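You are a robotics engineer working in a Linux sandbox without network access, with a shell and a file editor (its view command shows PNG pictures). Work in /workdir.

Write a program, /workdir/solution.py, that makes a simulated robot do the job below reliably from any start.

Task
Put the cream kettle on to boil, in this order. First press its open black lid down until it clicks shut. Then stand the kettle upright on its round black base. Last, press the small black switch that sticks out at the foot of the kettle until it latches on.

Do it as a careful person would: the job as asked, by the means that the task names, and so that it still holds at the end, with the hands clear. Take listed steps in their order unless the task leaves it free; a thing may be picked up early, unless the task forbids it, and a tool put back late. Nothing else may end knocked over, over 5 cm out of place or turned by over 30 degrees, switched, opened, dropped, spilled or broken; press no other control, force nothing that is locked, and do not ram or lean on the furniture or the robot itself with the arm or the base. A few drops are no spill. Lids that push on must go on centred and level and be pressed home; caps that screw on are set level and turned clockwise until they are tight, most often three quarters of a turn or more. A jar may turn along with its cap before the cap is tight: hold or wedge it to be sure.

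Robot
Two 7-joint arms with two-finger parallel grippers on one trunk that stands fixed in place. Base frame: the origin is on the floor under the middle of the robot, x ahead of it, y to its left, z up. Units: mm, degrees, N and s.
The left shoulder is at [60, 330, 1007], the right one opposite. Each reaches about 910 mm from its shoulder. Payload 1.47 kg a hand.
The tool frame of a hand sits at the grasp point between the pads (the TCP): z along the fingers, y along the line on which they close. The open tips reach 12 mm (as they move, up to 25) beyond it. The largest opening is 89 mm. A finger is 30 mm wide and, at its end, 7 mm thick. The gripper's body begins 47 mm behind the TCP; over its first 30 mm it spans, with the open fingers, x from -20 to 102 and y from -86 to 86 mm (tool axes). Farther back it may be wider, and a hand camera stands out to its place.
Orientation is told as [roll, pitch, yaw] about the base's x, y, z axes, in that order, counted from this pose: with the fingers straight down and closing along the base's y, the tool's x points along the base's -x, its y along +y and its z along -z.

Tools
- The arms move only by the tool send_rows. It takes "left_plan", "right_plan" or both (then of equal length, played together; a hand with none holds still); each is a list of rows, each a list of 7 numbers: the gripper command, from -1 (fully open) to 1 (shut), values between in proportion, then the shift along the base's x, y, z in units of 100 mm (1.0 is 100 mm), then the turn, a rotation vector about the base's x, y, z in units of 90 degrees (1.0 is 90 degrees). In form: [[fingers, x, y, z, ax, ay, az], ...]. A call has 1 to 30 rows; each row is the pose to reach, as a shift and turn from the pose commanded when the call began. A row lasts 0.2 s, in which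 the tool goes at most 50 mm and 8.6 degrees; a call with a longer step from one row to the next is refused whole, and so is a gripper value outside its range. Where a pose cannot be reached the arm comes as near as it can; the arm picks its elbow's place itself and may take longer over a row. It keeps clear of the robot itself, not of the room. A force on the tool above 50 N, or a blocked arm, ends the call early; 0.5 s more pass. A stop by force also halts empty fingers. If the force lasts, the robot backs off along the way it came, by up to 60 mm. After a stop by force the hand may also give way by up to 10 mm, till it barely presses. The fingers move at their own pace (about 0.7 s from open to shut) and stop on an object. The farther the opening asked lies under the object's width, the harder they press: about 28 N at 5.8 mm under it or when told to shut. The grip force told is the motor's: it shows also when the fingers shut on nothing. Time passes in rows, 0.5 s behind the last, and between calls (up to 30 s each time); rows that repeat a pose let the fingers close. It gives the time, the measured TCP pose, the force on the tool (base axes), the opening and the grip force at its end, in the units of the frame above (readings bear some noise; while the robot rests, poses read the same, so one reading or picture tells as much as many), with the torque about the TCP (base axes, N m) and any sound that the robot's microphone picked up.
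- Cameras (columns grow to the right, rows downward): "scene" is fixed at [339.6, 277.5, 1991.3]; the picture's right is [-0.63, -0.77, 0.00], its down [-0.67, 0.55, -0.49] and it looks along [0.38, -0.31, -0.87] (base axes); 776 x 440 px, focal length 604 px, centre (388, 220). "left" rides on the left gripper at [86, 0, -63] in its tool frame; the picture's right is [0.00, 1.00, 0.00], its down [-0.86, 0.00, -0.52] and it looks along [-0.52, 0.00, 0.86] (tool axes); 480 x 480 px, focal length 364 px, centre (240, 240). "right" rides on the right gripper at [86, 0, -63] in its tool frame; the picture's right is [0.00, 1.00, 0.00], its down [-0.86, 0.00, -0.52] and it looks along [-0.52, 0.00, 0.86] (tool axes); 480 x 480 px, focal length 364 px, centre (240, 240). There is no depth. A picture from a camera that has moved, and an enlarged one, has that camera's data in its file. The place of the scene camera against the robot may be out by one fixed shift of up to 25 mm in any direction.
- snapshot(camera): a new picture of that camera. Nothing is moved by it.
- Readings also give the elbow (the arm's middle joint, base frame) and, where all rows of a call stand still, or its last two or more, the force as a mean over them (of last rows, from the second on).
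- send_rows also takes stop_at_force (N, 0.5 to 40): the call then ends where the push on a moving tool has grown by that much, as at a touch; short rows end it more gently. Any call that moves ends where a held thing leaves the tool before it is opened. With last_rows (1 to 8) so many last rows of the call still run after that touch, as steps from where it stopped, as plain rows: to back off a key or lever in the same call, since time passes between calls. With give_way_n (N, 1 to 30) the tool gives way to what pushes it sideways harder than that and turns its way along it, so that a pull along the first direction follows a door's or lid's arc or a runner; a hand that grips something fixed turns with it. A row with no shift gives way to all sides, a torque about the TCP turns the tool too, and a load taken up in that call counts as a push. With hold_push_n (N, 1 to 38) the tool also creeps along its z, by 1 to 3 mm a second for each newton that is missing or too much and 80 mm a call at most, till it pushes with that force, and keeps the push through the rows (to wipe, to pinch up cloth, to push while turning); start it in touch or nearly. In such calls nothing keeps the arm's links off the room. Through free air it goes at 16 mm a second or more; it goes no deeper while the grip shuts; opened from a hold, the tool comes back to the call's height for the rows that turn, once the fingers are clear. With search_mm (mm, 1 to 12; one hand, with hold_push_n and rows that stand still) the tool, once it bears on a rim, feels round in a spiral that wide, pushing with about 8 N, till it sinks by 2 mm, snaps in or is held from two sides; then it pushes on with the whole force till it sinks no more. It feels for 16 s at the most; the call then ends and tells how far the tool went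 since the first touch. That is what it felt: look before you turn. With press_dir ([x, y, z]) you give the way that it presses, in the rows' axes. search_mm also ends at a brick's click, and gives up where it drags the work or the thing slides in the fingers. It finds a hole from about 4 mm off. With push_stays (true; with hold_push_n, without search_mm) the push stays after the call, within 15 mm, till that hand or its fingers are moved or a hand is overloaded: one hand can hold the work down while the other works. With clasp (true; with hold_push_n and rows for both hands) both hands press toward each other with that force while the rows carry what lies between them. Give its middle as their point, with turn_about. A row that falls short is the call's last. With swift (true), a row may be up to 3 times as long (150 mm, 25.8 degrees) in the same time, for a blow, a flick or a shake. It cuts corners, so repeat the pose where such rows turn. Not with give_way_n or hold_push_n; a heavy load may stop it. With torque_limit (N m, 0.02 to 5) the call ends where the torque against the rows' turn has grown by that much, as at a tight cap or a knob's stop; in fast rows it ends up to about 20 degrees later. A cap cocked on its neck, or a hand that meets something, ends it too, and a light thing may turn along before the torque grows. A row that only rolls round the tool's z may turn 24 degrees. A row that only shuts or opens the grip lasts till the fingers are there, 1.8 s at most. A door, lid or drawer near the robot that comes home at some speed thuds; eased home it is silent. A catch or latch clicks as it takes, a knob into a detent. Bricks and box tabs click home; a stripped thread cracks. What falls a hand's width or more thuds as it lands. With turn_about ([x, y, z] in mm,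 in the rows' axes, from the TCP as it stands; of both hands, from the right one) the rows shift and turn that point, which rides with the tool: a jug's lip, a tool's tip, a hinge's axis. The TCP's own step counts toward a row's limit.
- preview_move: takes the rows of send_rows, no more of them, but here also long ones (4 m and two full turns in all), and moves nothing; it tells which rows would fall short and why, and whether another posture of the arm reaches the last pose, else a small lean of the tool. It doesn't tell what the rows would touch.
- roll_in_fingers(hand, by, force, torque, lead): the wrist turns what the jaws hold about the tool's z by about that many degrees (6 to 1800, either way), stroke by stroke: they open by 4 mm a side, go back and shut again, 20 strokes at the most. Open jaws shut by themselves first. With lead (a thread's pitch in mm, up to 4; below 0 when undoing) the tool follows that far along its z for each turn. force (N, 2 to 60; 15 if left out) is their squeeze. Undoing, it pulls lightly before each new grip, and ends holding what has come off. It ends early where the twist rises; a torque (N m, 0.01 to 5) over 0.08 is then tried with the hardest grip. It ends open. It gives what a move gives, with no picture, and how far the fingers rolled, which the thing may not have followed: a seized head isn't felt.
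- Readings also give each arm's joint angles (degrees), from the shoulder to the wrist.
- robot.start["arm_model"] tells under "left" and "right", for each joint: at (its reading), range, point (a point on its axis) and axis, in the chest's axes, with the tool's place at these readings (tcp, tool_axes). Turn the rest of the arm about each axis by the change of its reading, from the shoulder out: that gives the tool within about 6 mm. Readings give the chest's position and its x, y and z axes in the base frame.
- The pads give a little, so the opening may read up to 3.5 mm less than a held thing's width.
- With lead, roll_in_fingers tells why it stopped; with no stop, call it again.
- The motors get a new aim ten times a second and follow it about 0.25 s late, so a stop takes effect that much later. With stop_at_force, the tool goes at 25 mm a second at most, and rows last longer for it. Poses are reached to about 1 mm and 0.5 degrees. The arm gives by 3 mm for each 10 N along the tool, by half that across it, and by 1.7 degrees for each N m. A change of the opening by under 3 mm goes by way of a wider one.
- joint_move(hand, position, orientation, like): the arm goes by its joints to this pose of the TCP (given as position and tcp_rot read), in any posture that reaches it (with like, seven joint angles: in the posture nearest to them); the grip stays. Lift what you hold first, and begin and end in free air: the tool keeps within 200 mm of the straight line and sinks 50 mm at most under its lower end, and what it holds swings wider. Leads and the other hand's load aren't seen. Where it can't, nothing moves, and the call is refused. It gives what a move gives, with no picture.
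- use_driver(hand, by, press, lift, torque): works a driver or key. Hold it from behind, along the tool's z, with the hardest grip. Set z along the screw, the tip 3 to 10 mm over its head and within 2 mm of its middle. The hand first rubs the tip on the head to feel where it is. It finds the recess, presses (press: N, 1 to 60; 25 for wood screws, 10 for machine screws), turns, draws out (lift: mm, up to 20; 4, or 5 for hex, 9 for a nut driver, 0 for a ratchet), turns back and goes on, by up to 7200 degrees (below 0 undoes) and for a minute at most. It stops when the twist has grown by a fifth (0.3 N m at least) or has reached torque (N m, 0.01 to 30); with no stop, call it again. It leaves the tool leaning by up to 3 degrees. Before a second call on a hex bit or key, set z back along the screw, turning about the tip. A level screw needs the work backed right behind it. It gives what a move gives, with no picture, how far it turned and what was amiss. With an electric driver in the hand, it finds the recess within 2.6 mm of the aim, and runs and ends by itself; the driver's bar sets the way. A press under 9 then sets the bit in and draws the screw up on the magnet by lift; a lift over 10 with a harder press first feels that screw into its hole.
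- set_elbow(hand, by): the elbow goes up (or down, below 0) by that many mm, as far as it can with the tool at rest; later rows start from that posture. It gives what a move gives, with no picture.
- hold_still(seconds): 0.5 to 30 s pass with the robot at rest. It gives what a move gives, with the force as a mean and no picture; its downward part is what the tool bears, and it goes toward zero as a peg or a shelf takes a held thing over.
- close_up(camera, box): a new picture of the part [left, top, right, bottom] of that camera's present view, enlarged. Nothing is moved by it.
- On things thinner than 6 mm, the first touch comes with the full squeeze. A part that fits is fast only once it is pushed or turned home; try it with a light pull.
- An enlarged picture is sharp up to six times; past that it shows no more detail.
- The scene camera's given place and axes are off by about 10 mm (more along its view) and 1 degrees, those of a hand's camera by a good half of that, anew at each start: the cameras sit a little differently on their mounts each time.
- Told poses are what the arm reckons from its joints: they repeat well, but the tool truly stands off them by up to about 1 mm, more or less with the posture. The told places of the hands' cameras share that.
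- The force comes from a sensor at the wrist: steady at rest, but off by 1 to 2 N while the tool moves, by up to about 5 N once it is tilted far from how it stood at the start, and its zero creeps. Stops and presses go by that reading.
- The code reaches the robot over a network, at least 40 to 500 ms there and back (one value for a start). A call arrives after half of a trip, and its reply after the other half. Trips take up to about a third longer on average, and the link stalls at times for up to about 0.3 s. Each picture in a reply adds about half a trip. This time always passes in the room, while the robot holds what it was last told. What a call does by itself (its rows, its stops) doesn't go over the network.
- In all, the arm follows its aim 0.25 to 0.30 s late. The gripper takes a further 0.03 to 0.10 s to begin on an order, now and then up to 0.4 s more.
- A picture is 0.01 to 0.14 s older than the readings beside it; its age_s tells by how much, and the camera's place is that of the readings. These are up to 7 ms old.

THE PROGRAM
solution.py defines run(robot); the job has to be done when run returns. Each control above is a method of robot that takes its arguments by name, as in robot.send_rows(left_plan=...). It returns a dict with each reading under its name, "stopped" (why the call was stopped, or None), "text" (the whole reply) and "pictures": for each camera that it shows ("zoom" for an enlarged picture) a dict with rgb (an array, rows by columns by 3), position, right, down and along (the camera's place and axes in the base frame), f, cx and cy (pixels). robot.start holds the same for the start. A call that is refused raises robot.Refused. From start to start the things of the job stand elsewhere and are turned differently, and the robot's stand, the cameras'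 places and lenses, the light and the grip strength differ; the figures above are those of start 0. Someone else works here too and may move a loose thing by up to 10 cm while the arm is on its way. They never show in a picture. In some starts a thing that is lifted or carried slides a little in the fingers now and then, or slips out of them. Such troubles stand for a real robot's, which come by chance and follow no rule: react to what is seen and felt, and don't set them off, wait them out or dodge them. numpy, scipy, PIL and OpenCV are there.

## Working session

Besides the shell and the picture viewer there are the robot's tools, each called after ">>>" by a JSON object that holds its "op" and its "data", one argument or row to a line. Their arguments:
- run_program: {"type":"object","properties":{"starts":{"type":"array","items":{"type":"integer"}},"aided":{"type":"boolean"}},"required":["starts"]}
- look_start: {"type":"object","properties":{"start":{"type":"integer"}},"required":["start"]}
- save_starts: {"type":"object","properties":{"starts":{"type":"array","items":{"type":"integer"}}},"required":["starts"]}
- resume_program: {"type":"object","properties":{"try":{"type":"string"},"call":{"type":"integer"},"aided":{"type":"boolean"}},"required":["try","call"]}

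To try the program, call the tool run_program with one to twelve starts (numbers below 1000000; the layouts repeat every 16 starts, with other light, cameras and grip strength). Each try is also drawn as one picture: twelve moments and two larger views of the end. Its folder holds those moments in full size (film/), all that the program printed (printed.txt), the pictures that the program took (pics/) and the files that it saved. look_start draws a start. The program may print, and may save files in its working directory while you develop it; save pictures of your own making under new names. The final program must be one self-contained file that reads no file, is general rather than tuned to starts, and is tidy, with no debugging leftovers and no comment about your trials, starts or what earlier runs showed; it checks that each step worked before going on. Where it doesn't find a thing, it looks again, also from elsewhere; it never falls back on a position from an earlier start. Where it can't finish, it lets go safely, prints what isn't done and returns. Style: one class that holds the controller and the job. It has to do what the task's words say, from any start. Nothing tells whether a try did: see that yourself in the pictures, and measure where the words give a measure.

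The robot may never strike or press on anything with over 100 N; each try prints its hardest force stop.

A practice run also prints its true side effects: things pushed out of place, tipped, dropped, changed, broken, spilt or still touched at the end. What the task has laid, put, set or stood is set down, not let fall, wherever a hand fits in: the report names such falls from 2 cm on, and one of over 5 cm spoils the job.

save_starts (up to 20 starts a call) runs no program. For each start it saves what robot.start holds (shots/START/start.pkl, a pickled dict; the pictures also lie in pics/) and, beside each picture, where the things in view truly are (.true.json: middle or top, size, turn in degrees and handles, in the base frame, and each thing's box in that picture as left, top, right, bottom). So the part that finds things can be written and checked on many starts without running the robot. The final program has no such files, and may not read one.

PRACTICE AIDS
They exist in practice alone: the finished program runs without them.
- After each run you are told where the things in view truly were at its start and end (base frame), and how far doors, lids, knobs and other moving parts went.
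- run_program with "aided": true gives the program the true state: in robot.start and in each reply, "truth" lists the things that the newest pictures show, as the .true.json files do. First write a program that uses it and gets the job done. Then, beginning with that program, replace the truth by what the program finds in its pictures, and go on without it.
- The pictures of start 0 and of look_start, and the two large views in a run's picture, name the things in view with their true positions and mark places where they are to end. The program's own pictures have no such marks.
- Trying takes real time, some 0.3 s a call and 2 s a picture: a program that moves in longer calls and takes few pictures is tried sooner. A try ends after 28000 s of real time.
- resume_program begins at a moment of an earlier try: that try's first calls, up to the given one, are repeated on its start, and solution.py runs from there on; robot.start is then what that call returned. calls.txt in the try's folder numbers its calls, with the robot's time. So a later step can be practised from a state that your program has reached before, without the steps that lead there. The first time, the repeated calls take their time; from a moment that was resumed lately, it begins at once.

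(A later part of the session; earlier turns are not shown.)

```bash
cd /workdir/dev && sed -n 420,850p sol.py
```

```text
            points = place(frame(turn=yaw * Z), points)
            shown = toward @ unit(points * (1, 1, 0)).T > facing
            u, v = project(view, camera, spots[:, None] + points).T
            height, width = maps[colour].shape
            evidence = maps[colour][np.clip(v, 0, height - 1).astype(int),
                                    np.clip(u, 0, width - 1).astype(int)].T
            scores[row] += (evidence * shown).sum(1) / (shown.sum(1) + 1) / len(pattern)
    best = []
    for _ in range(4):
        row, spot = np.unravel_index(scores.argmax(), scores.shape)
        best.append([scores[row, spot], *spots[spot], yaws[row]])
        alike = np.abs(wrapped(np.array(yaws) - yaws[row])) < 25
        scores[np.ix_(alike, norm(spots - spots[spot], axis=1) < 35)] = -np.inf
    return np.array(best)


def grid(xs, ys, height):
    return np.array([(x, y, height) for x in xs for y in ys], float)


COUNTER_SPOTS = grid(np.arange(480, 1080, 12), np.arange(-480, 420, 12), COUNTER)


# The grip: the fingers straddle the handle's bar slantwise, one inside the loop and one outside
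# and lower, so that the kettle's weight wedges the bar between them instead of turning it.
SLANT = 42.0
ENTRY_WIDTH = 80.0
LOOSE_WIDTH = 68.0
HOLD_WIDTH = 55.0
GRIP_RISE = 14.0
CARRY_HEIGHT = 38.0
LEAST_LOAD = 7.0
KETTLE_BALLS = np.array([(0, 0, 20, 82, 0), (0, 0, 95, 80, 0), (0, 0, 170, 80, 0),
                         (112, 0, 60, 28, 0), (112, 0, 115, 28, 0), (105, 0, 170, 30, 0),
                         (55, -95, 22, 22, 0)])

FULL_STRETCH = 641.0
HOME = np.array([0.0, 0, 0, 95, 0, 35, 0])
LOOKOUTS = [{"left": ((430, 330, 1420), (760, 80, 950)),
             "right": ((430, -260, 1420), (800, -80, 930))},
            {"left": ((520, 380, 1480), (700, 200, 950)),
             "right": ((560, -300, 1450), (900, -220, 920))},
            {"left": ((560, 200, 1450), (900, -60, 950)),
             "right": ((420, -180, 1480), (680, 60, 950))}]


def straddle(skew, pitch):
    """The tool, in the kettle's frame, with its open fingers round the handle's bar."""
    return aim((124.3, 0, 117 - 0.35 * pitch), 180 + skew, pitch, SLANT) @ frame(12 * Z)


def backed(tool, distance):
    return tool @ frame(-distance * Z)


def upright(position, yaw):
    return frame(position, np.multiply.outer(yaw, Z))


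def looking(eye, target):
    """The tool frame that puts the hand's camera at the eye, facing the target."""
    way = np.subtract(target, eye)
    pitch = np.degrees(np.arctan2(-way[2], norm(way[:2]))) - 31
    return aim(eye, bearing(way), pitch) @ frame((-86, 0, 63))


def touching(tool, lid):
    """The shut hand, brought along the lid's normal from this frame until it meets the lid."""
    tool = moved(tool, 70 * lid[:3, 2])
    for _ in range(8):
        gap = clearance({"lid": lid}, placed_balls(tool, finger_balls(0)))
        tool = moved(tool, -gap * lid[:3, 2])
    return tool


def on_fingertip(tool):
    """The frame that puts the lower edge of the shut fingertips where this frame's origin is."""
    return tool @ frame((14, 0, 1 - tip_length(0)))


class KettleJob:
    """The controller and the job. A step that does not go as planned raises RuntimeError."""

    def __init__(self, robot):
        self.robot = robot
        self.readings = dict(robot.start)
        self.width = {hand: min(self.readings[hand + "_width"], OPEN) for hand in HANDS}
        self.arms = {hand: self.arm_model(hand) for hand in HANDS}
        self.random = np.random.default_rng(0)
        self.clicked = False

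        self.belief = np.zeros(28)
        self.belief[LID] = LID_OPEN
        hand_error, scene_error = [5] * 3 + [0.6] * 3, [18] * 3 + [1] * 3
        self.covariance = np.diag(np.square(2 * hand_error + scene_error + [10] * 10))
        self.cameras = list(HANDS)
        self.found = False
        self.mug = None

        self.grip = None
        self.empty_force = 0.0
        self.way_out = None
        self.lid_pressed = False

    # The job.

    def run(self):
        for _ in range(16):
            try:
                if not self.found:
                    self.survey()
                step = self.next_step()
                if step is None:
                    print("Done: the lid is shut, the kettle is on its base and switched on.")
                    return
                step()
            except (RuntimeError, self.robot.Refused) as trouble:
                print("Setback:", trouble)
                self.recover()
        print("Not done:", ", ".join(self.open_points()) or "the last check")

    def open_points(self):
        if not self.found:
            return ["finding the kettle and its base"]
        states = [("shutting the lid", self.lid_shut()), ("standing the kettle on its base",
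                  self.seated()), ("switching it on", self.switched_on())]
        return [name for name, done in states if not done]

    def next_step(self):
        if not self.lid_shut():
            return self.shut_lid
        if not self.seated():
            return self.bring_to_base
        return None if self.switched_on() else self.switch_on

    def lid_shut(self):
        return self.lid_pressed and self.belief[LID] < 4

    def seated(self):
        _, _, z, *lean, _ = self.belief[KETTLE]
        return self.off_base() < 6 and abs(z - COUNTER - DISH_FLOOR) < 3 and norm(lean) < 1.6

    def switched_on(self):
        return self.belief[SWITCH] > 0.65 * SWITCH_ON

    def recover(self):
        """Set down what is held, take the hand out, and look again."""
        try:
            if self.grip is not None:
                self.put_down()
            self.withdraw()
            if self.found:
                self.look()
        except (RuntimeError, self.robot.Refused) as trouble:
            print("Setback while recovering:", trouble)

    def shut_lid(self):
        plan = self.choose("the lid", 0, sorted(self.lid_options(), key=lambda o: o[0]))
        self.get_ready(plan, 0, lambda: self.lid_path(*plan.choice))
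        hand, path = plan.hand, self.lid_path(*plan.choice)
        self.way_out, self.clicked = (hand, 90 * Z, 0), False
        if self.follow(hand, path[:-1], stop_at_force=10):
            raise RuntimeError("the hand met something on its way over the lid")
        pressed = self.follow(hand, path[-1:], stride=4, stop_at_force=9)
        self.withdraw()
        self.belief[LID] = 0
        self.look()
        self.lid_pressed = self.clicked or pressed
        if not self.lid_shut():
            raise RuntimeError("the lid is not shut")

    def lid_options(self):
        kettle, yaw = self.kettle(), self.belief[KETTLE][5]
        falling = [kettle_frames(kettle, a) for a in range(82, 0, -10) if a < self.belief[LID] + 6]
        for hand, offset, pitch, radius in product(HANDS, (0, -20, 20, -40, 40), (22, 34, 46),
                                                   (76, 96, 106)):
            heading = bearing(kettle[:3, 3] - self.shoulder(hand)) + offset
            path = self.lid_path(heading, pitch, radius)
            palm = placed_balls(path, palm_balls(0))
            gap = min(clearance(frames, palm[:4]).min() for frames in falling)
            gap = min(gap, clearance(kettle_frames(kettle), palm).min())
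            entry = clearance(falling[0], hand_balls(between(path[:2], 10, 10), 0)).min()
            if min(gap, entry) > 7:
                cost = (25 * np.cos(np.radians(heading - yaw)) + 0.2 * abs(offset) - min(gap, 25)
                        + 0.5 * (radius - 76) + max(self.stretch(hand, path).max() - 590, 0))
                yield cost, hand, path, (heading, pitch, radius)

    def lid_path(self, heading, pitch, radius):
        """Shut fingers follow the lid down, this far from its hinge, and then press on its knob."""
        angles = [a for a in (82, 73, 62, 48, 32, 16) if a < self.belief[LID] + 6] or [16]
        lids = [kettle_frames(self.kettle(), angle)["lid"] for angle in angles]
        arc = [touching(backed(aim(place(lid, [(-radius, 0, 20)])[0], heading, pitch), 15), lid)
               for lid in lids]
        start = moved(arc[0], 18 * lids[0][:3, 2])
        knob = place(kettle_frames(self.kettle())["lid"], [KNOB_TOP])[0]
        press = on_fingertip(aim(knob, heading, pitch))
        return np.array([moved(start, 55 * Z), start, *arc,
                         moved(press, 12 * Z), moved(press, -9 * Z)])

    def bring_to_base(self):
        try:
            plan = self.choose("the handle", ENTRY_WIDTH, self.carry_options())
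        except RuntimeError:
            self.shove()
            return
        grasp, heading = plan.choice
        self.pick_up(plan, grasp)
        self.carry(heading)
        self.put_down()
        self.withdraw()
        self.look()
        if not self.seated():
            raise RuntimeError("the kettle does not sit in its base")

    def carry_options(self):
        """Grips for the right hand, with headings at the base that leave the switch in reach."""
        kettle, base = self.kettle(), self.base()
        line = bearing(base - self.shoulder("right"))
        options = []
        for skew, pitch, offset in product((-82, -75, -68, -61), (17, 23, 29), range(-42, 15, 7)):
            grasp, heading = straddle(skew, pitch), line + offset
            goal = upright(base + DISH_FLOOR * Z, heading - 180 - skew)
            way = between([moved(kettle, CARRY_HEIGHT * Z), moved(goal, 25 * Z)], 50, 12)
            path = np.array([backed(kettle @ grasp, 110), kettle @ grasp, *(way @ grasp),
                             goal @ grasp, backed(goal @ grasp, 90)])
            stretch = self.stretch("right", path)
            if stretch.max() < FULL_STRETCH and self.kettle_gap(way, with_base=False) > 10:
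                cost = (abs(skew + 77) + abs(pitch - 20) + 0.4 * abs(offset + 14)
                        + max(stretch[:2].max() - 610, 0) + max(stretch[2:].max() - 610, 0))
                options.append((cost, "right", path, (grasp, heading)))
        return sorted(options, key=lambda option: option[0])[:24]

    def pick_up(self, plan, grasp):
        hand = plan.hand
        self.get_ready(plan, OPEN, lambda: [backed(self.kettle() @ grasp, 110)])
        self.way_out = (hand, 0, 70)
        self.creep(hand, [backed(self.kettle() @ grasp, 55)])
        self.confirm()
        self.set_width(hand, ENTRY_WIDTH)
        self.creep(hand, [backed(self.kettle() @ grasp, 50), self.kettle() @ grasp])
        self.confirm(5)
        self.follow(hand, [self.kettle() @ grasp])
        self.empty_force = self.readings[hand + "_ft_force"][2]
        self.set_width(hand, LOOSE_WIDTH)
        self.follow(hand, [moved(self.tool(hand), GRIP_RISE * Z)], stride=5)
        self.grip = inv(self.tool(hand)) @ self.kettle()
        self.set_width(hand, HOLD_WIDTH)
        rise = COUNTER + CARRY_HEIGHT - self.belief[KETTLE][2] + 5
        self.follow(hand, [moved(self.tool(hand), rise * Z)], stride=4)
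        self.grip = inv(moved(self.tool(hand), 5 * Z)) @ moved(self.kettle(), rise * Z)
        self.check_load()

    def carry(self, heading):
        """Take the kettle low over the counter until it hangs just over the middle of the dish."""
        for _ in range(10):
            position, yaw = self.belief[KETTLE][:3], self.belief[KETTLE][5]
            turn = wrapped(heading - bearing(self.tool("right")[:3, 2]))
            way, distance = self.base()[:2] - position[:2], self.off_base()
            height = position[2] - COUNTER
            if distance < 2 and height < DISH_RIM + 11 and norm(self.belief[KETTLE][3:5]) < 1.5:
                return
            share = min(1 - 200 / distance, 300 / distance) if distance > 270 else 1
            goal = COUNTER + (DISH_RIM + 6 if distance < 8 else CARRY_HEIGHT)
            start = upright((*position[:2], max(goal, min(position[2], goal + 10))), yaw)
            end = upright((*(position[:2] + share * way), goal), yaw + share * turn)
            if self.kettle_gap(between([start, end], 30, 10), with_base=False) < 0:
                raise RuntimeError("the mug is in the kettle's way")
            if distance > 8:
                self.glide(start)
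            self.glide(end)
            self.check_load()
        if self.off_base() > 4:
            raise RuntimeError("the kettle does not stay over its base")

    def glide(self, kettle):
        """Move the held kettle to this frame, starting and stopping gently."""
        start = self.tool("right") @ self.grip
        shift, turn = difference(start, kettle)
        count = int(np.clip(max(norm(shift) / 11, norm(turn) / 2.2), 3, 30))
        share = (1 - np.cos(np.linspace(0, np.pi, count + 1)[1:, None])) / 2
        if self.send("right", moved(start, share * shift, share * turn) @ inv(self.grip)):
            raise RuntimeError("the carry was stopped")

    def load(self):
        return self.empty_force - self.readings["right_ft_force"][2]

    def check_load(self):
        if self.load() < LEAST_LOAD:
            raise RuntimeError("the hand does not bear the kettle")
        self.look()
        if norm(self.belief[KETTLE][3:5]) > 14:
            raise RuntimeError("the kettle hangs askew")

    def put_down(self):
        """Lower the kettle until it stands, and loosen the fingers round its handle."""
        for _ in range(3):
            if self.load() > 4:
                self.follow("right", [moved(self.tool("right"), -45 * Z)], stride=2.5,
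                            stop_at_force=max(self.load() - 4, 3))
        self.belief[KETTLE] = self.as_numbers(self.tool("right") @ self.grip)
        self.grip = None
        self.set_width("right", LOOSE_WIDTH)
        try:
            self.look()
            bar = place(self.kettle(), [(124.3, 0, 110)])[0]
            shift = bar - backed(self.tool("right"), 12)[:3, 3]
            shift -= (shift @ self.tool("right")[:3, 2]) * self.tool("right")[:3, 2]
            if norm(shift) < 45:
                self.follow("right", [moved(self.tool("right"), shift)], stride=5, stop_at_force=5)
        finally:
            self.set_width("right", ENTRY_WIDTH)
            self.way_out = ("right", 0, 90)

    def shove(self):
        """Slide or turn the kettle on the counter so that its handle comes within reach."""
        plan = self.choose("the kettle's side", 0, sorted(self.shove_options(), key=lambda o: o[0]))
        self.get_ready(plan, 0, lambda: self.shove_path(*plan.choice))
        hand, path = plan.hand, self.shove_path(*plan.choice)
        self.way_out = (hand, 0, 90)
        self.creep(hand, path[:2])
        self.confirm()
        path = self.shove_path(*plan.choice)
        stopped = self.follow(hand, path[1:-2], stride=8, swing=3, stop_at_force=16)
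        self.follow(hand, [self.tool(hand) @ frame(16 * X)], stride=8)
        self.belief[KETTLE] = self.as_numbers(self.tool(hand) @ frame(-16 * X) @ inv(plan.choice[0]))
        self.withdraw()
        self.look()
        if stopped:
            raise RuntimeError("the kettle does not slide")

    def shove_options(self):
        """Pushes with the flank of the shut fingers, on the handle's bar or on the body."""
        kettle, yaw = self.kettle(), self.belief[KETTLE][5]
        pushes = []
        for side, offset, pitch in product((-1, 1), (0, -20, 20), (25, 40)):
            tool = aim((124.3, 0, 110), 180 + offset, pitch, -90 * side) @ frame(26.4 * X)
            pushes += [(tool, frame(turn=side * angle * Z)) for angle in (25, 40, 55, 70)]
        for side, way in product((-1, 1), range(-210, 0, 15)):
            tool = aim((0, 0, 80), way - yaw + 90 * side, 25, -90 * side) @ frame(88 * X)
            pushes += [(tool, frame(-length * tool[:3, 0])) for length in (60, 110, 160)]
        for tool, motion in pushes:
            end = kettle @ motion
            gain = self.awkwardness(kettle) - self.awkwardness(end)
            on_counter = end[0, 3] > min(kettle[0, 3] - 5, 635) and end[1, 3] < kettle[1, 3] + 20
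            if gain < 8 or not on_counter:
                continue
            path = self.shove_path(tool, motion)
            entry = hand_balls(between(path[:2], 15, 10), 0)
            if (clearance(kettle_frames(kettle), entry).min() > 9
                    and self.kettle_gap(between([kettle, end], 30, 10)) > 10):
                for hand in HANDS:
                    stretch = self.stretch(hand, path).max()
                    cost = 0.15 * norm(path[2, :3, 3] - path[-3, :3, 3]) + max(stretch - 600, 0)
                    yield cost - gain, hand, path, (tool, motion)

    def shove_path(self, tool, motion):
        pushed = self.kettle() @ between([np.eye(4), motion], 40, 10) @ tool
        before, after = pushed[0] @ frame(16 * X), pushed[-1] @ frame(16 * X)
        return np.array([backed(before, 90), before, *pushed, after, backed(after, 90)])

    def awkwardness(self, kettle):
        """How badly a kettle in this frame stands for the right hand's grip."""
        tool = kettle @ straddle(-77, 20)
        sideways = wrapped(bearing(tool[:3, 2]) - bearing(tool[:3, 3] - self.shoulder("right")))
        stretch = self.stretch("right", np.array([tool, backed(tool, 110)])).max()
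        return max(stretch - 570, 0) + 1.5 * max(abs(sideways) - 20, 0)

    def switch_on(self):
        plan = self.choose("the switch", 0, sorted(self.switch_options(), key=lambda o: o[0]))
        self.get_ready(plan, 0, lambda: self.switch_path(*plan.choice))
        hand, path = plan.hand, self.switch_path(*plan.choice)
        self.way_out = (hand, 25 * Z, 110)
        self.creep(hand, path[:2])
        self.confirm()
        self.clicked = False
        self.follow(hand, self.switch_path(*plan.choice)[1:], stride=2.5, stop_at_force=12)
        self.follow(hand, [moved(self.tool(hand), 25 * Z)], stride=10)
        self.withdraw()
        self.look()
        if not self.switched_on():
            raise RuntimeError("the switch has not latched")

    def switch_options(self):
        inward = self.belief[KETTLE][5] + SWITCH_SIDE + 180
        for hand, offset, pitch in product(HANDS, range(-75, 76, 15), (30, 42, 55)):
            path = self.switch_path(inward + offset, pitch)
            others = kettle_frames(self.kettle())
            del others["switch"]
            gap = clearance(others, hand_balls(between(path, 15, 10), 0)).min()
            if gap > 7:
                stretch = self.stretch(hand, path).max()
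                cost = 0.5 * abs(offset) + abs(pitch - 42) + max(stretch - 590, 0) - min(gap, 20)
                yield cost, hand, path, (inward + offset, pitch)

    def switch_path(self, heading, pitch):
        paddle = place(kettle_frames(self.kettle())["switch"], [PADDLE_TOP])[0]
        touch = on_fingertip(aim(paddle, heading, pitch))
        above = moved(touch, 18 * Z)
        return np.array([backed(above, 80), above, moved(touch, -17 * Z)])

    def get_ready(self, plan, width, path):
        """Post the other hand as a lookout, go to the path's start and check nothing has moved."""
        self.watch(OTHER[plan.hand], plan)
        self.set_width(plan.hand, width)
        self.travel(plan.hand, plan.posture[0], path()[0])
        self.confirm()

    def confirm(self, tolerance=12):
        marks = [(0, 0, 100), (124, 0, 100)]
        before = place(self.kettle(), marks)
        self.look()
        if norm(place(self.kettle(), marks) - before, axis=1).max() > tolerance:
            raise RuntimeError("the kettle is no longer where it was")

    def withdraw(self):
        if self.way_out:
            (hand, shift, back), self.way_out = self.way_out, None
            self.follow(hand, [moved(backed(self.tool(hand), back), shift)], stride=12)

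    # Seeing.

    def kettle(self):
        return thing_frames(self.belief)["body"]

    def base(self):
        return np.array([*self.belief[BASE], COUNTER])

    def off_base(self):
        return norm(self.belief[KETTLE][:2] - self.belief[BASE])

    @staticmethod
```

```bash
cd /workdir/dev && sed -n 850,1300p sol.py; cat wrap.py; cat ed.py
```

```text
    @staticmethod
    def as_numbers(kettle):
        axis = kettle[:3, 2]
        lean = unit(np.cross(Z, axis)) * np.degrees(np.arccos(min(axis[2], 1)))
        return [*kettle[:3, 3], *lean[:2], bearing((frame(turn=-lean) @ kettle)[:3, 0])]

    def view(self, camera):
        picture = self.robot.snapshot(camera=camera)["pictures"][camera]
        at = np.eye(4)
        at[:3] = np.column_stack([picture[key] for key in ("right", "down", "along", "position")])
        wide_open = camera in HANDS and self.readings[camera + "_width"] > OPEN - 0.7
        return View(camera, picture["rgb"], at, picture["f"], (picture["cx"], picture["cy"]),
                    np.vstack([self.robot_balls(hand) for hand in HANDS]),
                    {"fingers": self.tool(camera)} if wide_open else {})

    def survey(self):
        """Find kettle, base and mug from high above the counter, from other places if need be."""
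        for lookout in LOOKOUTS:
            for hand, (eye, target) in lookout.items():
                goal = looking(eye, target)
                posture = self.postures(hand, [goal], OPEN)
                if posture is not None:
                    self.set_width(hand, OPEN)
                    self.travel(hand, posture[0], goal)
            views = [self.view(camera) for camera in self.cameras]
            fit = self.find_base(views, self.find_kettle(views, self.belief).belief)
            fit = self.find_lid(views, fit)
            if min(kettle_agreement(fit), agreement(fit, ["lid"]), agreement(fit, ["base"])) > 0.5:
                self.belief, self.covariance, self.found = fit.belief, fit.covariance, True
                if "scene" not in self.cameras:
                    self.add_scene_camera(views)
                self.find_mug(views)
                return
        raise RuntimeError("the kettle or its base is not to be seen")

    def add_scene_camera(self, views):
        scene, offsets = self.view("scene"), np.arange(-72, 73, 6)
        kettle, yaw = self.belief[KETTLE][:3], self.belief[KETTLE][5]
        fits = []
        for _, *spot, _ in search([scene], self.belief, kettle_pattern(self.belief[LID]),
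                                  kettle + grid(offsets, offsets, 0), [yaw])[:2]:
            belief = self.belief.copy()
            belief[MOUNT["scene"]][:3] = (kettle - spot) @ scene.frame[:3, :3]
            fits.append(self.refine([*views, scene], belief, (25, 14, 7, 3)))
        fit = max(fits, key=lambda each: agreement(each, WIRES, ["scene"]))
        if agreement(fit, WIRES, ["scene"]) > 0.6:
            self.belief, self.covariance = fit.belief, fit.covariance
            self.cameras.append("scene")
            views.append(scene)

    def look(self):
        """Update the belief from new pictures, searching for whatever is not where it was."""
        views = [self.view(camera) for camera in self.cameras]
        belief = self.belief.copy()
        if self.grip is not None:
            belief[KETTLE] = self.as_numbers(self.tool("right") @ self.grip)
        fit = self.refine(views, belief, (16, 7, 3))
        if kettle_agreement(fit) < 0.7:
            fit = max(fit, self.refine(views, belief, (35, 20, 12, 6, 3)), key=kettle_agreement)
        if kettle_agreement(fit) < 0.6:
            fit = max(fit, self.find_kettle(views, belief), key=kettle_agreement)
        fit = self.find_lid(views, fit)
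        base_in_sight = sum(n for (_, part), (_, n) in fit.tally.items() if part == "base") > 40
        if base_in_sight and agreement(fit, ["base"]) < 0.45:
            fit = max(fit, self.find_base(views, fit.belief), key=lambda f: agreement(f, ["base"]))
        if kettle_agreement(fit) < 0.5 or (base_in_sight and agreement(fit, ["base"]) < 0.35):
            self.found = False
            raise RuntimeError("the kettle or its base is lost from sight")
        self.belief, self.covariance = fit.belief, fit.covariance
        if self.grip is not None:
            self.grip = inv(self.tool("right")) @ self.kettle()
        self.find_mug(views)

    def refine(self, views, belief, reaches):
        """Fit the outlines, trusting the past for the cameras but hardly for the kettle."""
        belief, covariance = belief.copy(), self.covariance.copy()
        spread = [15, 15, 10, 5, 5, 12, 3, 7]
        belief[LID], belief[SWITCH] = LID_OPEN * (belief[LID] > 40), SWITCH_ON / 2
        if self.grip is None and norm(belief[KETTLE][:2] - belief[BASE]) > 200:
            belief[KETTLE][2:5], spread[2:5] = (COUNTER, 0, 0), (0.4, 0.1, 0.1)
            belief[SWITCH] = 0
        loose = slice(KETTLE.start, BASE.start)
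        covariance[loose] = covariance[:, loose] = 0
        drift = 3 * ([0.3] * 3 + [0.04] * 3) + spread + [3 if self.found else 15] * 2
        return fit_outlines(views, belief, covariance + np.diag(np.square(drift)), reaches)

    def find_kettle(self, views, belief):
        guesses = [(*row, lid) for lid in (0, LID_OPEN) for row in
                   search(views, belief, kettle_pattern(lid), COUNTER_SPOTS, range(-180, 180, 12))]
        fits = []
        for _, x, y, z, yaw, lid in sorted(guesses, reverse=True)[:5]:
            guess = belief.copy()
            raised = self.grip is not None or norm((x, y) - belief[BASE]) < 150
            guess[KETTLE], guess[LID] = (x, y, z + DISH_RIM * raised, 0, 0, yaw), lid
            fits.append(self.refine(views, guess, (25, 14, 7, 3)))
            if kettle_agreement(fits[-1]) > 0.75:
                break
        return max(fits, key=kettle_agreement)

    def find_lid(self, views, fit):
        if agreement(fit, ["lid"]) > 0.6:
            return fit
        guess = fit.belief.copy()
        guess[LID] = LID_OPEN - guess[LID]
        return max(fit, self.refine(views, guess, (10, 5, 3)), key=lambda f: agreement(f, ["lid"]))

    def find_base(self, views, belief):
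        kettle = placed_balls(thing_frames(belief)["body"], KETTLE_BALLS)
        guesses = search(views, belief, BASE_PATTERN, COUNTER_SPOTS, known=[kettle])[:3, 1:3]
        fits = []
        for spot in [*guesses, belief[KETTLE][:2]]:
            guess = belief.copy()
            guess[BASE] = spot
            fits.append(self.refine(views, guess, (20, 10, 5, 3)))
            if agreement(fits[-1], ["base"]) > 0.7:
                break
        return max(fits, key=lambda fit: agreement(fit, ["base"]))

    def find_mug(self, views):
        kettle = placed_balls(self.kettle(), KETTLE_BALLS)
        score, *spot, _ = search(views, self.belief, MUG_PATTERN, COUNTER_SPOTS, known=[kettle])[0]
        if score > 0.3:
            self.mug = frame(spot)

    def watch(self, hand, plan):
        """Put the idle hand where it sees the planned work from above, clear of the other arm."""
        working = self.arm_balls(plan.hand, plan.posture[::3], OPEN).reshape(-1, 5)
        working = np.vstack([working, self.robot_balls(plan.hand)])
        target = self.kettle()[:3, 3] + 110 * Z
        post = (430, 1.7 * self.shoulder(hand)[1], 0)
        for distance, offset, rise in product((520, 600, 700), (0, -20, 20), (45, 55)):
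            way = aim(target, bearing(target - post) + offset, rise)
            goal = looking(backed(way, distance)[:3, 3], target)
            posture = self.postures(hand, [goal], OPEN)
            if posture is None:
                continue
            balls = self.arm_balls(hand, posture[0], OPEN)
            if goal[2, 3] > COUNTER + 340 and self.ball_gap(balls, working) > 50:
                if norm(goal[:3, 3] - self.tool(hand)[:3, 3]) > 40:
                    self.travel(hand, posture[0], goal)
                self.set_width(hand, OPEN)
                return
        raise RuntimeError("there is no room for the idle hand")

    # The arms' model and planning.

    def arm_model(self, hand):
        model = self.readings["arm_model"][hand]
        chest, tool = np.eye(4), np.eye(4)
        chest[:3] = np.column_stack([*self.readings["chest axes"], self.readings["chest position"]])
        tool[:3] = np.column_stack([*model["tool_axes"], model["tcp"]])
        points, axes = place(chest, model["point"]), unit(np.array(model["axis"]) @ chest[:3, :3].T)
        twists = np.zeros((7, 4, 4))
        twists[:, :3, :3] = np.cross(np.eye(3), axes[:, None])
        twists[:, :3, 3] = np.cross(points, axes)
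        low, high = np.transpose(model["range"]) + [[4], [-4]]
        low[3], high[3], low[5], high[5] = 24, 160, -70, 135
        return dict(at=np.array(model["at"]), points=points, axes=axes, twists=twists,
                    tool=chest @ tool, low=low, high=high)

    def shoulder(self, hand):
        return self.arms[hand]["points"][1]

    def chain(self, hand, joints):
        """The joints' points and axes, and the tool's frame, at these joint angles."""
        arm = self.arms[hand]
        angles = np.radians(joints - arm["at"])[..., None, None]
        twists = arm["twists"]
        turns = np.eye(4) + np.sin(angles) * twists + (1 - np.cos(angles)) * (twists @ twists)
        at, points, axes = np.eye(4), [], []
        for joint in range(7):
            at = at @ turns[..., joint, :, :]
            points.append(at[..., :3, :3] @ arm["points"][joint] + at[..., :3, 3])
            axes.append(at[..., :3, :3] @ arm["axes"][joint])
        return np.stack(points, -2), np.stack(axes, -2), at @ arm["tool"]

    def solve(self, hand, joints, goal, rounds):
        """Joint angles that reach the goal by the least motion, and by how much they miss it."""
        arm = self.arms[hand]
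        for _ in range(rounds):
            points, axes, tool = self.chain(hand, joints)
            shift, turn = difference(tool, goal)
            miss = np.concatenate([shift, 300 * np.radians(turn)], -1)
            slopes = np.concatenate([np.cross(axes, tool[..., None, :3, 3] - points), 300 * axes], -1)
            square = np.swapaxes(slopes, -1, -2) @ slopes + 30 * np.eye(6)
            step = np.degrees(slopes @ np.linalg.solve(square, miss[..., None]))[..., 0]
            step /= np.maximum(np.abs(step).max(-1, keepdims=True) / 20, 1)
            joints = np.clip(joints + step, arm["low"], arm["high"])
        return joints, norm(miss, axis=-1)

    def stretch(self, hand, tools):
        """The least distance from shoulder to wrist with which the tool can be in these frames."""
        way = tools[..., :3, 3] - 247 * tools[..., :3, 2] - self.shoulder(hand)
        along = (way * tools[..., :3, 2]).sum(-1)
        return np.hypot(along, np.sqrt((way ** 2).sum(-1) - along ** 2) - 76)

    def link_balls(self, hand, joints):
        points, axes, _ = self.chain(hand, joints)
        shoulder, elbow, wrist = points[..., 1, :], points[..., 3, :], points[..., 5, :]
        balls = [(shoulder + share * (elbow - shoulder), 62) for share in (0, 0.35, 0.7, 1)]
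        balls += [(wrist - back * axes[..., 4, :], radius)
                  for back, radius in ((60, 52), (110, 52), (170, 47), (230, 47), (290, 50))]
        balls += [(wrist + side * axes[..., 5, :], 47) for side in (-28, 28)]
        return np.stack([np.insert(middle, (3, 3), (radius, 0), -1) for middle, radius in balls], -2)

    def arm_balls(self, hand, joints, width):
        hand_part = hand_balls(self.chain(hand, joints)[2], width)
        return np.concatenate([self.link_balls(hand, joints), hand_part], -2)

    def robot_balls(self, hand):
        width = np.clip(self.readings[hand + "_width"], 0, OPEN)
        return np.vstack([self.link_balls(hand, self.joints(hand)),
                          hand_balls(self.tool(hand), width)])

    @staticmethod
    def ball_gap(these, those):
        these, those = these[these[:, 3] > 8], those[those[:, 3] > 8]
        apart = norm(these[:, None, :3] - those[:, :3], axis=-1)
        return (apart - these[:, None, 3] - those[:, 3]).min()

    def room_gap(self, balls, with_kettle):
        """How far these balls keep from the counter and from what is known to stand on it."""
        counter = to_box(balls[..., :3], (1400, 0, 0), (1000, 2000, COUNTER)) - balls[..., 3]
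        frames = thing_frames(self.belief) if self.found else {}
        frames = {part: at for part, at in frames.items() if with_kettle or part == "base"}
        if self.mug is not None:
            frames["mug"] = self.mug
        return np.minimum(counter.min(-1), clearance(frames, balls) if frames else np.inf)

    def kettle_gap(self, kettles, with_base=True):
        frames = {"base": frame(self.base())} if with_base else {}
        if self.mug is not None:
            frames["mug"] = self.mug
        return clearance(frames, placed_balls(kettles, KETTLE_BALLS)).min() if frames else np.inf

    def postures(self, hand, path, width):
        """The best joint angles, step by step, with which the arm can follow the path, or None."""
        steps, arm = between(path, 45, 12), self.arms[hand]
        if (self.stretch(hand, steps).max() > FULL_STRETCH
                or self.room_gap(hand_balls(steps, width), False).min() < 8):
            return None
        toward = bearing(steps[0, :3, 3] - self.shoulder(hand))
        seeds = self.random.uniform((toward - 70, -20, -70, 50, -130, 0, -130),
                                    (toward + 70, 80, 70, 140, 130, 80, 130), (48, 7))
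        joints, miss = self.solve(hand, np.vstack([self.joints(hand), seeds]), steps[0], 35)
        track = [joints]
        for step in steps[1:]:
            joints, each = self.solve(hand, joints, step, 5)
            track.append(joints)
            miss = np.maximum(miss, each)
        track = np.array(track)[:, miss < 2]
        if not track.size:
            return None
        links = self.link_balls(hand, track)
        gap = np.minimum(self.room_gap(links, False).min(0), self.room_gap(links[0], True))
        spare = np.minimum(track - arm["low"], arm["high"] - track).min((0, 2))
        jerk = np.abs(np.diff(track, axis=0, prepend=track[:1])).max((0, 2))
        cost = (3 * np.maximum(60 - gap, 0) + 6 * np.maximum(25 - spare, 0) + 2 * jerk
                + 0.3 * norm(track[0] - self.joints(hand), axis=1)
                + 0.3 * norm(track - HOME, axis=2).mean(0))
        cost[(gap < 10) | (spare < 2) | (jerk > 40)] = np.inf
        return track[:, cost.argmin()] if np.isfinite(cost.min()) else None

    def choose(self, what, width, options):
        for _, hand, path, choice in options:
            posture = self.postures(hand, path, width)
            if posture is not None:
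                return Plan(hand, posture, choice)
        raise RuntimeError(f"no hand can get at {what}")

    # Moving.

    def call(self, control, **arguments):
        reply = getattr(self.robot, control)(**arguments)
        self.readings.update(reply)
        self.clicked |= any("heard" in line and "click" in line for line in reply["text"].split("\n"))
        return reply

    def joints(self, hand):
        return np.array(self.readings[hand + "_joint angles"], float)

    def tool(self, hand):
        turn = Rotation.from_euler("xyz", self.readings[hand + "_tcp_rot"], degrees=True)
        at = frame(self.readings[hand + "_position"], turn.as_rotvec(degrees=True))
        return at @ frame(turn=180 * Y)

    def send(self, hand, tools, **guard):
        """One row for each frame; tells whether the call was stopped."""
        shift, turn = difference(self.tool(hand), np.asarray(tools))
        fingers = np.full(len(tools), 1 - 2 * self.width[hand] / OPEN)
        rows = np.column_stack([fingers, shift / 100, turn / 90]).tolist()
        reply = self.call("send_rows", **{hand + "_plan": rows}, **guard)
        if "out of reach" in reply["text"] and norm(self.tool(hand)[:3, 3] - tools[-1][:3, 3]) > 3:
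            raise RuntimeError(f"the {hand} hand fell short")
        return bool(reply["stopped"])

    def follow(self, hand, tools, stride=20, swing=6, **guard):
        """Go through the frames along straight lines; tells whether the hand was stopped."""
        steps = between([self.tool(hand), *tools], stride, swing)[1:]
        return any(self.send(hand, steps[i:i + 30], **guard) for i in range(0, len(steps), 30))

    def creep(self, hand, tools):
        if self.follow(hand, tools, stride=5, stop_at_force=4):
            raise RuntimeError(f"the {hand} hand touched something on its way in")

    def set_width(self, hand, width):
        if abs(width - self.width[hand]) > 1:
            self.width[hand] = width
            self.send(hand, [self.tool(hand)] * 3)

    def travel(self, hand, posture, goal):
        """Go through free air by the joints, over raised postures where the direct way is not clear."""
        now, other = self.joints(hand), self.robot_balls(OTHER[hand])
        up, down = (self.solve(hand, joints, moved(self.chain(hand, joints)[2], (-60, 0, 190)), 15)[0]
                    for joints in (now, posture))
        for vias in ([], [down], [up], [up, down], [up, HOME, down]):
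            route = [now, *vias, posture]
            legs = [np.linspace(a, b, int(np.abs(b - a).max() / 40) + 2)[1:]
                    for a, b in zip(route, route[1:])]
            stops = np.vstack([now, *legs])
            swept = self.arm_balls(hand, np.linspace(stops[:-1], stops[1:], 9, axis=1).reshape(-1, 7),
                                   self.width[hand])
            gaps = np.minimum(self.room_gap(swept, True), [self.ball_gap(b, other) for b in swept])
            low = not self.found and (swept[:, 11:, 2] - swept[:, 11:, 3]).min() < min(
                COUNTER + 320, (swept[0, 11:, 2] - swept[0, 11:, 3]).min() - 5)
            if gaps.min() > min(35, gaps[0] - 3, gaps[-1] - 3) and not low:
                break
        else:
            raise RuntimeError(f"the {hand} arm has no clear way")
        for joints, tool in zip(stops[1:], [*self.chain(hand, stops[1:-1])[2], goal]):
            angles = Rotation.from_matrix((tool @ frame(turn=180 * Y))[:3, :3]).as_euler("xyz", degrees=True)
            try:
                stopped = self.call("joint_move", hand=hand, position=tool[:3, 3].tolist(),
                                    orientation=angles.tolist(), like=joints.tolist())["stopped"]
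            except self.robot.Refused:
                stopped = self.follow(hand, [tool], stride=35)
            if stopped:
                raise RuntimeError(f"the {hand} arm was stopped on its way")


def run(robot):
    KettleJob(robot).run()


import pickle, time, sys
np.set_printoptions(suppress=True, precision=1, linewidth=220)
def _s(*a): print(' '.join(' '.join(str(x) for x in a).split()).replace('[ ','[').replace(' ]',']'))
class Logged(KettleJob):
    n = 0; nl = 0; truth = None; views = ()
    def call(self, control, **a):
        try: r = super().call(control, **a)
        except self.robot.Refused as e:
            _s('  REFUSED', control, e); raise
        self.n += 1
        h = a.get('hand') or ('left' if 'left_plan' in a else 'right')
        extra = [l[:75] for l in r['text'].split('\n') if not l.startswith(('left_', 'right_', 'chest', 'time', 'left joints', 'right joints', 'stops so')) and l.strip()]
        if control == 'joint_move':
            d = np.abs(self.joints(h) - a['like']).max()
            if d > 8 or extra: _s('  jm', self.n, h[0], 'posture off', round(d), extra)
        else:
            f = sys._getframe(1)
            while f.f_code.co_name in ('send', 'follow', '<genexpr>', 'creep'): f = f.f_back
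            _s(' ', self.n, f.f_code.co_name, h[0], 't', r['time'], self.tool(h)[:3, 3].round(), 'F', r[h + '_ft_force'], 'w', r[h + '_width'], r[h + '_finger_force'], extra or '')
        return r
    def view(self, camera):
        snap = self.robot.snapshot; me = self
        class R:
            def snapshot(s, camera):
                o = snap(camera=camera); me.n += 1
                for t in o.get('truth', []): me.T[t['name']] = t
                return o
        if camera == 'left': self.T = {}; self.views = []
        r, self.robot = self.robot, R()
        try: v = super().view(camera)
        finally: self.robot = r
        self.views.append(v)
        return v
    def refine(self, views, belief, reaches):
        f = super().refine(views, belief, reaches); self.fits.append(f); return f
    def report(self, tag):
        T = self.T; s = ''
        if all(k in T for k in ('kettle', 'kettle lid', 'kettle switch')):
            A = np.array([[31.5, 0, 98], [124.2, 0, 113], [61, 0, 199], [36, -62.4, 22]]); B = np.array([T['kettle']['centre'], T['kettle']['handles'][0], T['kettle lid']['pivot'], T['kettle switch']['pivot']])
            R = Rotation.align_vectors(B - B.mean(0), A - A.mean(0))[0]; t = np.array(self.as_numbers(frame(B.mean(0) - R.apply(A.mean(0)), R.as_rotvec(degrees=True))))
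            d = self.belief[KETTLE] - t; d[5] = wrapped(d[5]); s = f"err {d} true {T['kettle lid']['now']} {T['kettle switch']['now']}"
        if 'kettle base' in T:
            b = T['kettle base']; s += f" dB {self.belief[BASE] - (b.get('top') or b['centre'])[:2]}"
        f = [x for x in self.fits if x.belief is self.belief] or self.fits[-1:]
        _s(tag, self.nl, 'K', self.belief[KETTLE], self.belief[24:26], 'off', round(self.off_base(), 1), 'ag', *['%.2f' % agreement(f[0], p) for p in (KETTLE_PARTS, ['handle'], ['lid'], ['switch'], ['base'])], 'fits', len(self.fits), s)
    def logged(self, tag, fn):
        self.fits = []; before = (self.belief.copy(), self.covariance.copy(), None if self.grip is None else self.tool('right') @ self.grip)
        try: fn()
        finally:
            if self.fits:
                self.report(tag)
                pickle.dump(([tuple(v) for v in self.views], before, self.belief, self.fits[-1].belief), open(f'look_{self.nl:02d}.pkl', 'wb')); self.nl += 1
    def look(self): self.logged('LOOK', super().look)
    def survey(self):
        self.logged('SURVEY', super().survey); _s('cams', self.cameras, 'mug', None if self.mug is None else self.mug[:2, 3], 'base', self.belief[BASE])
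    def choose(self, what, width, options):
        p = super().choose(what, width, options); c = p.choice
        if what == 'the handle': c = (round(wrapped(bearing(c[0][:3, 2]) - 180)), round(-np.degrees(np.arcsin(c[0][2, 2]))), round(c[1]))
        elif 'side' in what: c = np.array(self.as_numbers(self.kettle() @ c[1]))
        _s('PLAN', what, p.hand, np.round(c), p.posture[0].round()); return p
def run(robot):
    Logged(robot).run()
def sub(f,*pairs):
    s=open(f).read()
    for a,b in zip(pairs[::2],pairs[1::2]):
        assert s.count(a)==1,(s.count(a),a)
        s=s.replace(a,b)
    open(f,'w').write(s)
```

```bash
cd /workdir && cat dev/sol.py dev/wrap.py > solution.py && grep -n "jm" runs/011_start0/printed.txt | head -20; head -30 runs/011_start0/calls.txt | cut -c1-260
```

```text
1:jm 2 l posture off 63 []
2:jm 3 l posture off 154 []
3:jm 5 r posture off 170 []
4:jm 6 r posture off 160 []
15:jm 28 l posture off 35 []
1 1.6 s joint_move
2 4.2 s joint_move
3 10.3 s joint_move
4 12.1 s joint_move
5 18.0 s joint_move
6 20.4 s joint_move
7 20.8 s snapshot
8 21.4 s snapshot
9 29.6 s snapshot
10 36.3 s joint_move
11 38.3 s joint_move
12 40.2 s joint_move
13 42.1 s joint_move
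14 44.2 s send_rows
15 46.1 s joint_move
16 48.2 s joint_move
17 50.0 s joint_move
18 50.5 s snapshot
19 51.1 s snapshot
20 51.8 s snapshot
21 64.0 s send_rows
22 66.5 s send_rows
23 69.1 s send_rows
24 69.5 s snapshot
25 70.2 s snapshot
26 70.8 s snapshot
27 75.0 s joint_move
28 77.9 s joint_move
29 80.1 s send_rows
30 82.0 s joint_move
```

>>> {"op": "run_program", "data": {
  "starts": [17,19],
  "aided": true
}}

```text
start 17: the program ran to its end; ended at 211 s after 116 calls; force stops 0; side effects: none; picture: runs/012_start17/film.png
truly, at the start (base frame, mm): kettle lid middle [641.0, 192.0, 1166.0], turned to 81.8 degrees (shut 0.0, open 82.0); kettle middle [655.0, 209.0, 1008.0], turned -130.0 degrees; kettle base top [906.0, -296.0, 927.0], turned -90.0 degrees; kettle switch middle [565.0, 252.0, 932.0], turned to 0.0 degrees (shut 0.0, open 14.0)
truly, at the end (base frame, mm): kettle lid middle [905.0, -298.0, 1125.0], turned to -0.0 degrees (shut 0.0, open 82.0); kettle middle [899.0, -326.0, 1024.0], turned -101.0 degrees; kettle base top [906.0, -296.0, 927.0], turned -90.0 degrees; kettle switch middle [801.0, -331.0, 939.0], turned to 14.0 degrees (shut 0.0, open 14.0); mug middle [600.0, -270.0, 957.0], turned 70.0 degrees; kettle base middle [906.0, -296.0, 921.0], turned -90.0 degrees; napkin middle [829.0, -721.0, 850.0], its own corners [[668.0, -568.0, 851.0], [676.0, -870.0, 851.0], [980.0, -868.0, 851.0], [972.0, -566.0, 851.0]], 100% lying open
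truly, parts that move: kettle lid turns from 0 (shut) to 82 (open) degrees: 81.8 at the start, -0 to 81.8 on the way, -0 at the end; kettle switch turns from 0 (shut) to 14 (open) degrees: 0 at the start, 0 to 14 on the way, 14 at the end; top sink unit drawer slides from 0 (shut) to 475 (open) mm: 0 at the start, 0 to 0 on the way, 0 at the end; second sink unit drawer slides from 0 (shut) to 475 (open) mm: 0 at the start, 0 to 0 on the way, 0 at the end
9.7 945.5 -0.4 0.7 -102.5] [-0.8 1.7] off 4.2 ag 0.86 0.57 0.80 0.93 0.95 fits 1 err [-1.9 -2.6 -0.5 -0.1 0.2 -0.2] true -0.0 0.0 dB [-1.3 -2.6]
76 glide r t 148.9 [887. -419. 1063.] F [-1.3, 0.9, -13.8] w 59.5 13.9
LOOK 10 K [903. -298.1 938.1 0.1 0.2 -101.7] [-0.8 1.5] off 1.6 ag 0.85 0.47 0.81 0.93 0.96 fits 1 err [-1.1 -3. -0.8 -0.2 -0.1 -0.3] true -0.0 0.0 dB [-1.6 -2.7]
80 put_down r t 154.3 [886. -420. 1049.] F [-1.7, -0.8, -6.5] w 59.5 14.1 ['stopped in row 11 (right hand): the force on the tool changed by as much as']
81 put_down r t 155.3 [887. -420. 1049.] F [-1.6, -0.3, -8.0] w 59.5 13.9 ['stopped in row 1 (right hand): the force on the tool changed by as much as ']
82 put_down r t 156.7 [886. -419. 1049.] F [-1.3, -0.6, -7.8] w 59.5 13.9 ['stopped in row 2 (right hand): the force on the tool changed by as much as ']
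83 set_width r t 159.7 [887. -421. 1046.] F [-1.5, 1.2, -0.3] w 68.5 0.1
LOOK 11 K [902. -297. 925.5 0.3 0.5 -100.5] [-0.7 2.8] off 2.9 ag 0.78 0.38 0.77 0.93 0.92 fits 1 err [-3.2 -1.3 -0.5 0.4 0.6 0.6] true -0.0 0.0 dB [-1.5 -2.5]
87 put_down r t 163.6 [885. -420. 1035.] F [-1.8, 0.9, -0.2] w 68.5 0.0
88 set_width r t 165.3 [885. -420. 1035.] F [-1.4, 0.9, -0.2] w 80.3 0.0
89 withdraw r t 167.8 [798. -402. 1051.] F [-1.5, 1.0, -0.1] w 80.3 0.0
LOOK 12 K [903.1 -296.8 926. 0.3 0.1 -100.7] [-0.9 2.] off 2.4 ag 0.92 0.91 0.77 0.93 0.93 fits 1 err [-2. -1.1 0.1 0.3 0.2 0.4] true -0.0 0.0 dB [-1.1 -2.5]
PLAN the switch right [19. 42.] [-73. 62. 92. 102. -74. 39. 16.]
95 set_width r t 177.0 [798. -402. 1050.] F [-1.3, 1.1, 0.0] w 0.0 22.7
jm 96 r posture off 10 []
jm 99 r posture off 24 []
LOOK 13 K [902.6 -296.2 926.9 -0.1 0.1 -100.8] [-0.5 2.3] off 1.8 ag 0.96 0.96 0.78 0.94 0.92 fits 1 err [-2.6 -0.6 0.9 -0. 0.2 0.2] true -0.0 0.0 dB [-1.9 -1.2]
107 switch_on r t 198.6 [788. -337. 995.] F [-0.8, 0.5, 0.1] w 0.0 23.3
LOOK 14 K [902.9 -296.5 926.8 -0.3 0. -100.8] [-0.2 1.7] off 1.7 ag 0.93 0.95 0.75 0.80 0.89 fits 1 err [-2.3 -0.9 0.9 -0.2 0.2 0.3] true -0.0 0.0 dB [-1.6 -1.4]
111 switch_on r t 205.2 [788. -336. 969.] F [-2.5, -0.2, 9.3] w 0.0 21.8 ['heard: click']
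112 switch_on r t 206.7 [788. -336. 986.] F [-0.8, 0.9, -0.2] w 0.0 22.6
113 withdraw r t 209.8 [710. -364. 1084.] F [-0.7, 0.7, -0.2] w 0.0 23.1
LOOK 15 K [902.8 -295.9 926.5 -0.1 0.2 -101.] [-0.3 14.4] off 1.9 ag 0.96 0.96 0.76 0.94 0.93 fits 1 err [-2.5 -0.7 0.4 -0.2 0.3 0.3] true -0.0 14.0 dB [-1.7 -1.1]
Done: the lid is shut, the kettle is on its base and switched on.

start 19: the program ran to its end; ended at 203 s after 136 calls; force stops 0; side effects: none; picture: runs/012_start19/film.png
truly, at the start (base frame, mm): kettle lid middle [686.0, 104.0, 1166.0], turned to 81.8 degrees (shut 0.0, open 82.0); kettle middle [708.0, 102.0, 1008.0], turned 174.0 degrees; kettle base top [886.0, -273.0, 927.0], turned -41.0 degrees; kettle switch middle [694.0, 201.0, 932.0], turned to 0.0 degrees (shut 0.0, open 14.0)
truly, at the end (base frame, mm): kettle lid middle [887.0, -277.0, 1125.0], turned to -0.0 degrees (shut 0.0, open 82.0); kettle middle [882.0, -305.0, 1024.0], turned -99.0 degrees; kettle switch middle [784.0, -313.0, 939.0], turned to 14.0 degrees (shut 0.0, open 14.0); mug middle [650.0, -270.0, 957.0], turned 70.0 degrees; kettle base middle [886.0, -273.0, 921.0], turned -41.0 degrees; napkin middle [879.0, -721.0, 850.0], its own corners [[718.0, -568.0, 851.0], [726.0, -870.0, 851.0], [1030.0, -868.0, 851.0], [1022.0, -566.0, 851.0]], 100% lying open; kettle base cord middle [1004.0, -51.0, 961.0]
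truly, parts that move: kettle lid turns from 0 (shut) to 82 (open) degrees: 81.8 at the start, -0 to 81.8 on the way, -0 at the end; kettle switch turns from 0 (shut) to 14 (open) degrees: 0 at the start, 0 to 14 on the way, 14 at the end; top sink unit drawer slides from 0 (shut) to 475 (open) mm: 0 at the start, 0 to 0 on the way, 0 at the end
98. 1059.] F [2.4, -1.2, -13.3] w 59.7 13.0
LOOK 14 K [881.1 -275.9 936.5 -0.3 0.6 -99.2] [-0.2 3.1] off 3.6 ag 0.88 0.59 0.78 0.93 0.96 fits 1 err [-2.4 -2.2 0.1 -0.6 0.7 0.2] true -0.0 0.0 dB [-1.4 -2.1]
97 glide r t 154.5 [874. -398. 1060.] F [2.6, -1.2, -13.3] w 59.7 13.4
LOOK 15 K [884.2 -275.2 937.9 0. 0.3 -98.9] [-0.2 3.1] off 0.5 ag 0.89 0.61 0.80 0.93 0.96 fits 1 err [-1.4 -2.1 0.3 -0.7 0.2 0.2] true -0.0 0.0 dB [-1.3 -2.2]
101 put_down r t 158.2 [874. -399. 1048.] F [3.0, -2.7, -7.3] w 59.7 13.8 ['stopped in row 9 (right hand): the force on the tool changed by as much as ']
102 put_down r t 159.4 [874. -399. 1048.] F [2.6, -2.2, -6.7] w 59.7 13.5 ['stopped in row 3 (right hand): the force on the tool changed by as much as ']
103 put_down r t 160.6 [874. -399. 1048.] F [2.9, -2.7, -6.6] w 59.7 13.4 ['stopped in row 3 (right hand): the force on the tool changed by as much as ']
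104 set_width r t 163.3 [875. -399. 1047.] F [2.6, -1.3, 0.7] w 68.2 0.0
LOOK 16 K [885. -276.2 926.2 -0.5 0.5 -99.] [-0.1 3.1] off 1.2 ag 0.80 0.49 0.80 0.75 0.94 fits 1 err [-1.4 -2.1 0.1 -0.6 0.5 0.] true -0.0 0.0 dB [-1.3 -2.]
108 put_down r t 165.9 [872. -398. 1036.] F [2.9, -1.2, 0.6] w 68.2 0.2
109 set_width r t 167.3 [872. -398. 1036.] F [2.8, -1.3, 0.6] w 80.3 0.0
110 withdraw r t 169.5 [785. -383. 1051.] F [2.7, -1.1, 0.2] w 80.3 0.1
LOOK 17 K [885.9 -275.3 926.4 -0.3 0.3 -98.9] [-0.1 2.1] off 0.8 ag 0.90 0.89 0.79 0.84 0.94 fits 1 err [-0.6 -1.3 0.3 -0.4 0.2 0.1] true -0.0 0.0 dB [-0.8 -1.9]
PLAN the switch right [66. 30.] [-57. 56. 65. 70. 11. 63. -84.]
117 set_width r t 177.3 [786. -383. 1051.] F [2.7, -1.0, 0.3] w 0.0 22.9
LOOK 18 K [884.3 -275.1 926.4 -0.5 0.4 -99.1] [0. 2.7] off 1.4 ag 0.95 0.94 0.82 0.91 0.93 fits 1 err [-2.2 -1. 0.3 -0.6 0.4 -0.1] true -0.0 0.0 dB [-2.5 -0.9]
127 switch_on r t 192.9 [773. -327. 994.] F [2.0, 0.0, 2.0] w 0.0 22.8
LOOK 19 K [884.6 -275. 926.6 -0.7 0.3 -99.1] [-0.1 2.5] off 1.6 ag 0.94 0.93 0.80 0.86 0.89 fits 1 err [-1.8 -0.9 0.5 -0.8 0.3 -0.1] true -0.0 0.0 dB [-2.4 -0.8]
131 switch_on r t 198.5 [773. -328. 965.] F [0.8, -0.1, 8.3] w 0.0 22.8 ['heard: click']
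132 switch_on r t 199.7 [773. -327. 985.] F [2.5, 0.2, 1.7] w 0.0 23.0
133 withdraw r t 202.6 [735. -414. 1065.] F [2.3, 0.2, 1.9] w 0.0 22.6
LOOK 20 K [884.5 -274.8 926.4 -0.4 0.4 -99.1] [-0.2 15.3] off 1.6 ag 0.94 0.94 0.84 0.86 0.96 fits 1 err [-2.1 -1.2 0.1 -0.7 0.3 0.1] true -0.0 14.0 dB [-2.4 -0.6]
Done: the lid is shut, the kettle is on its base and switched on.
```

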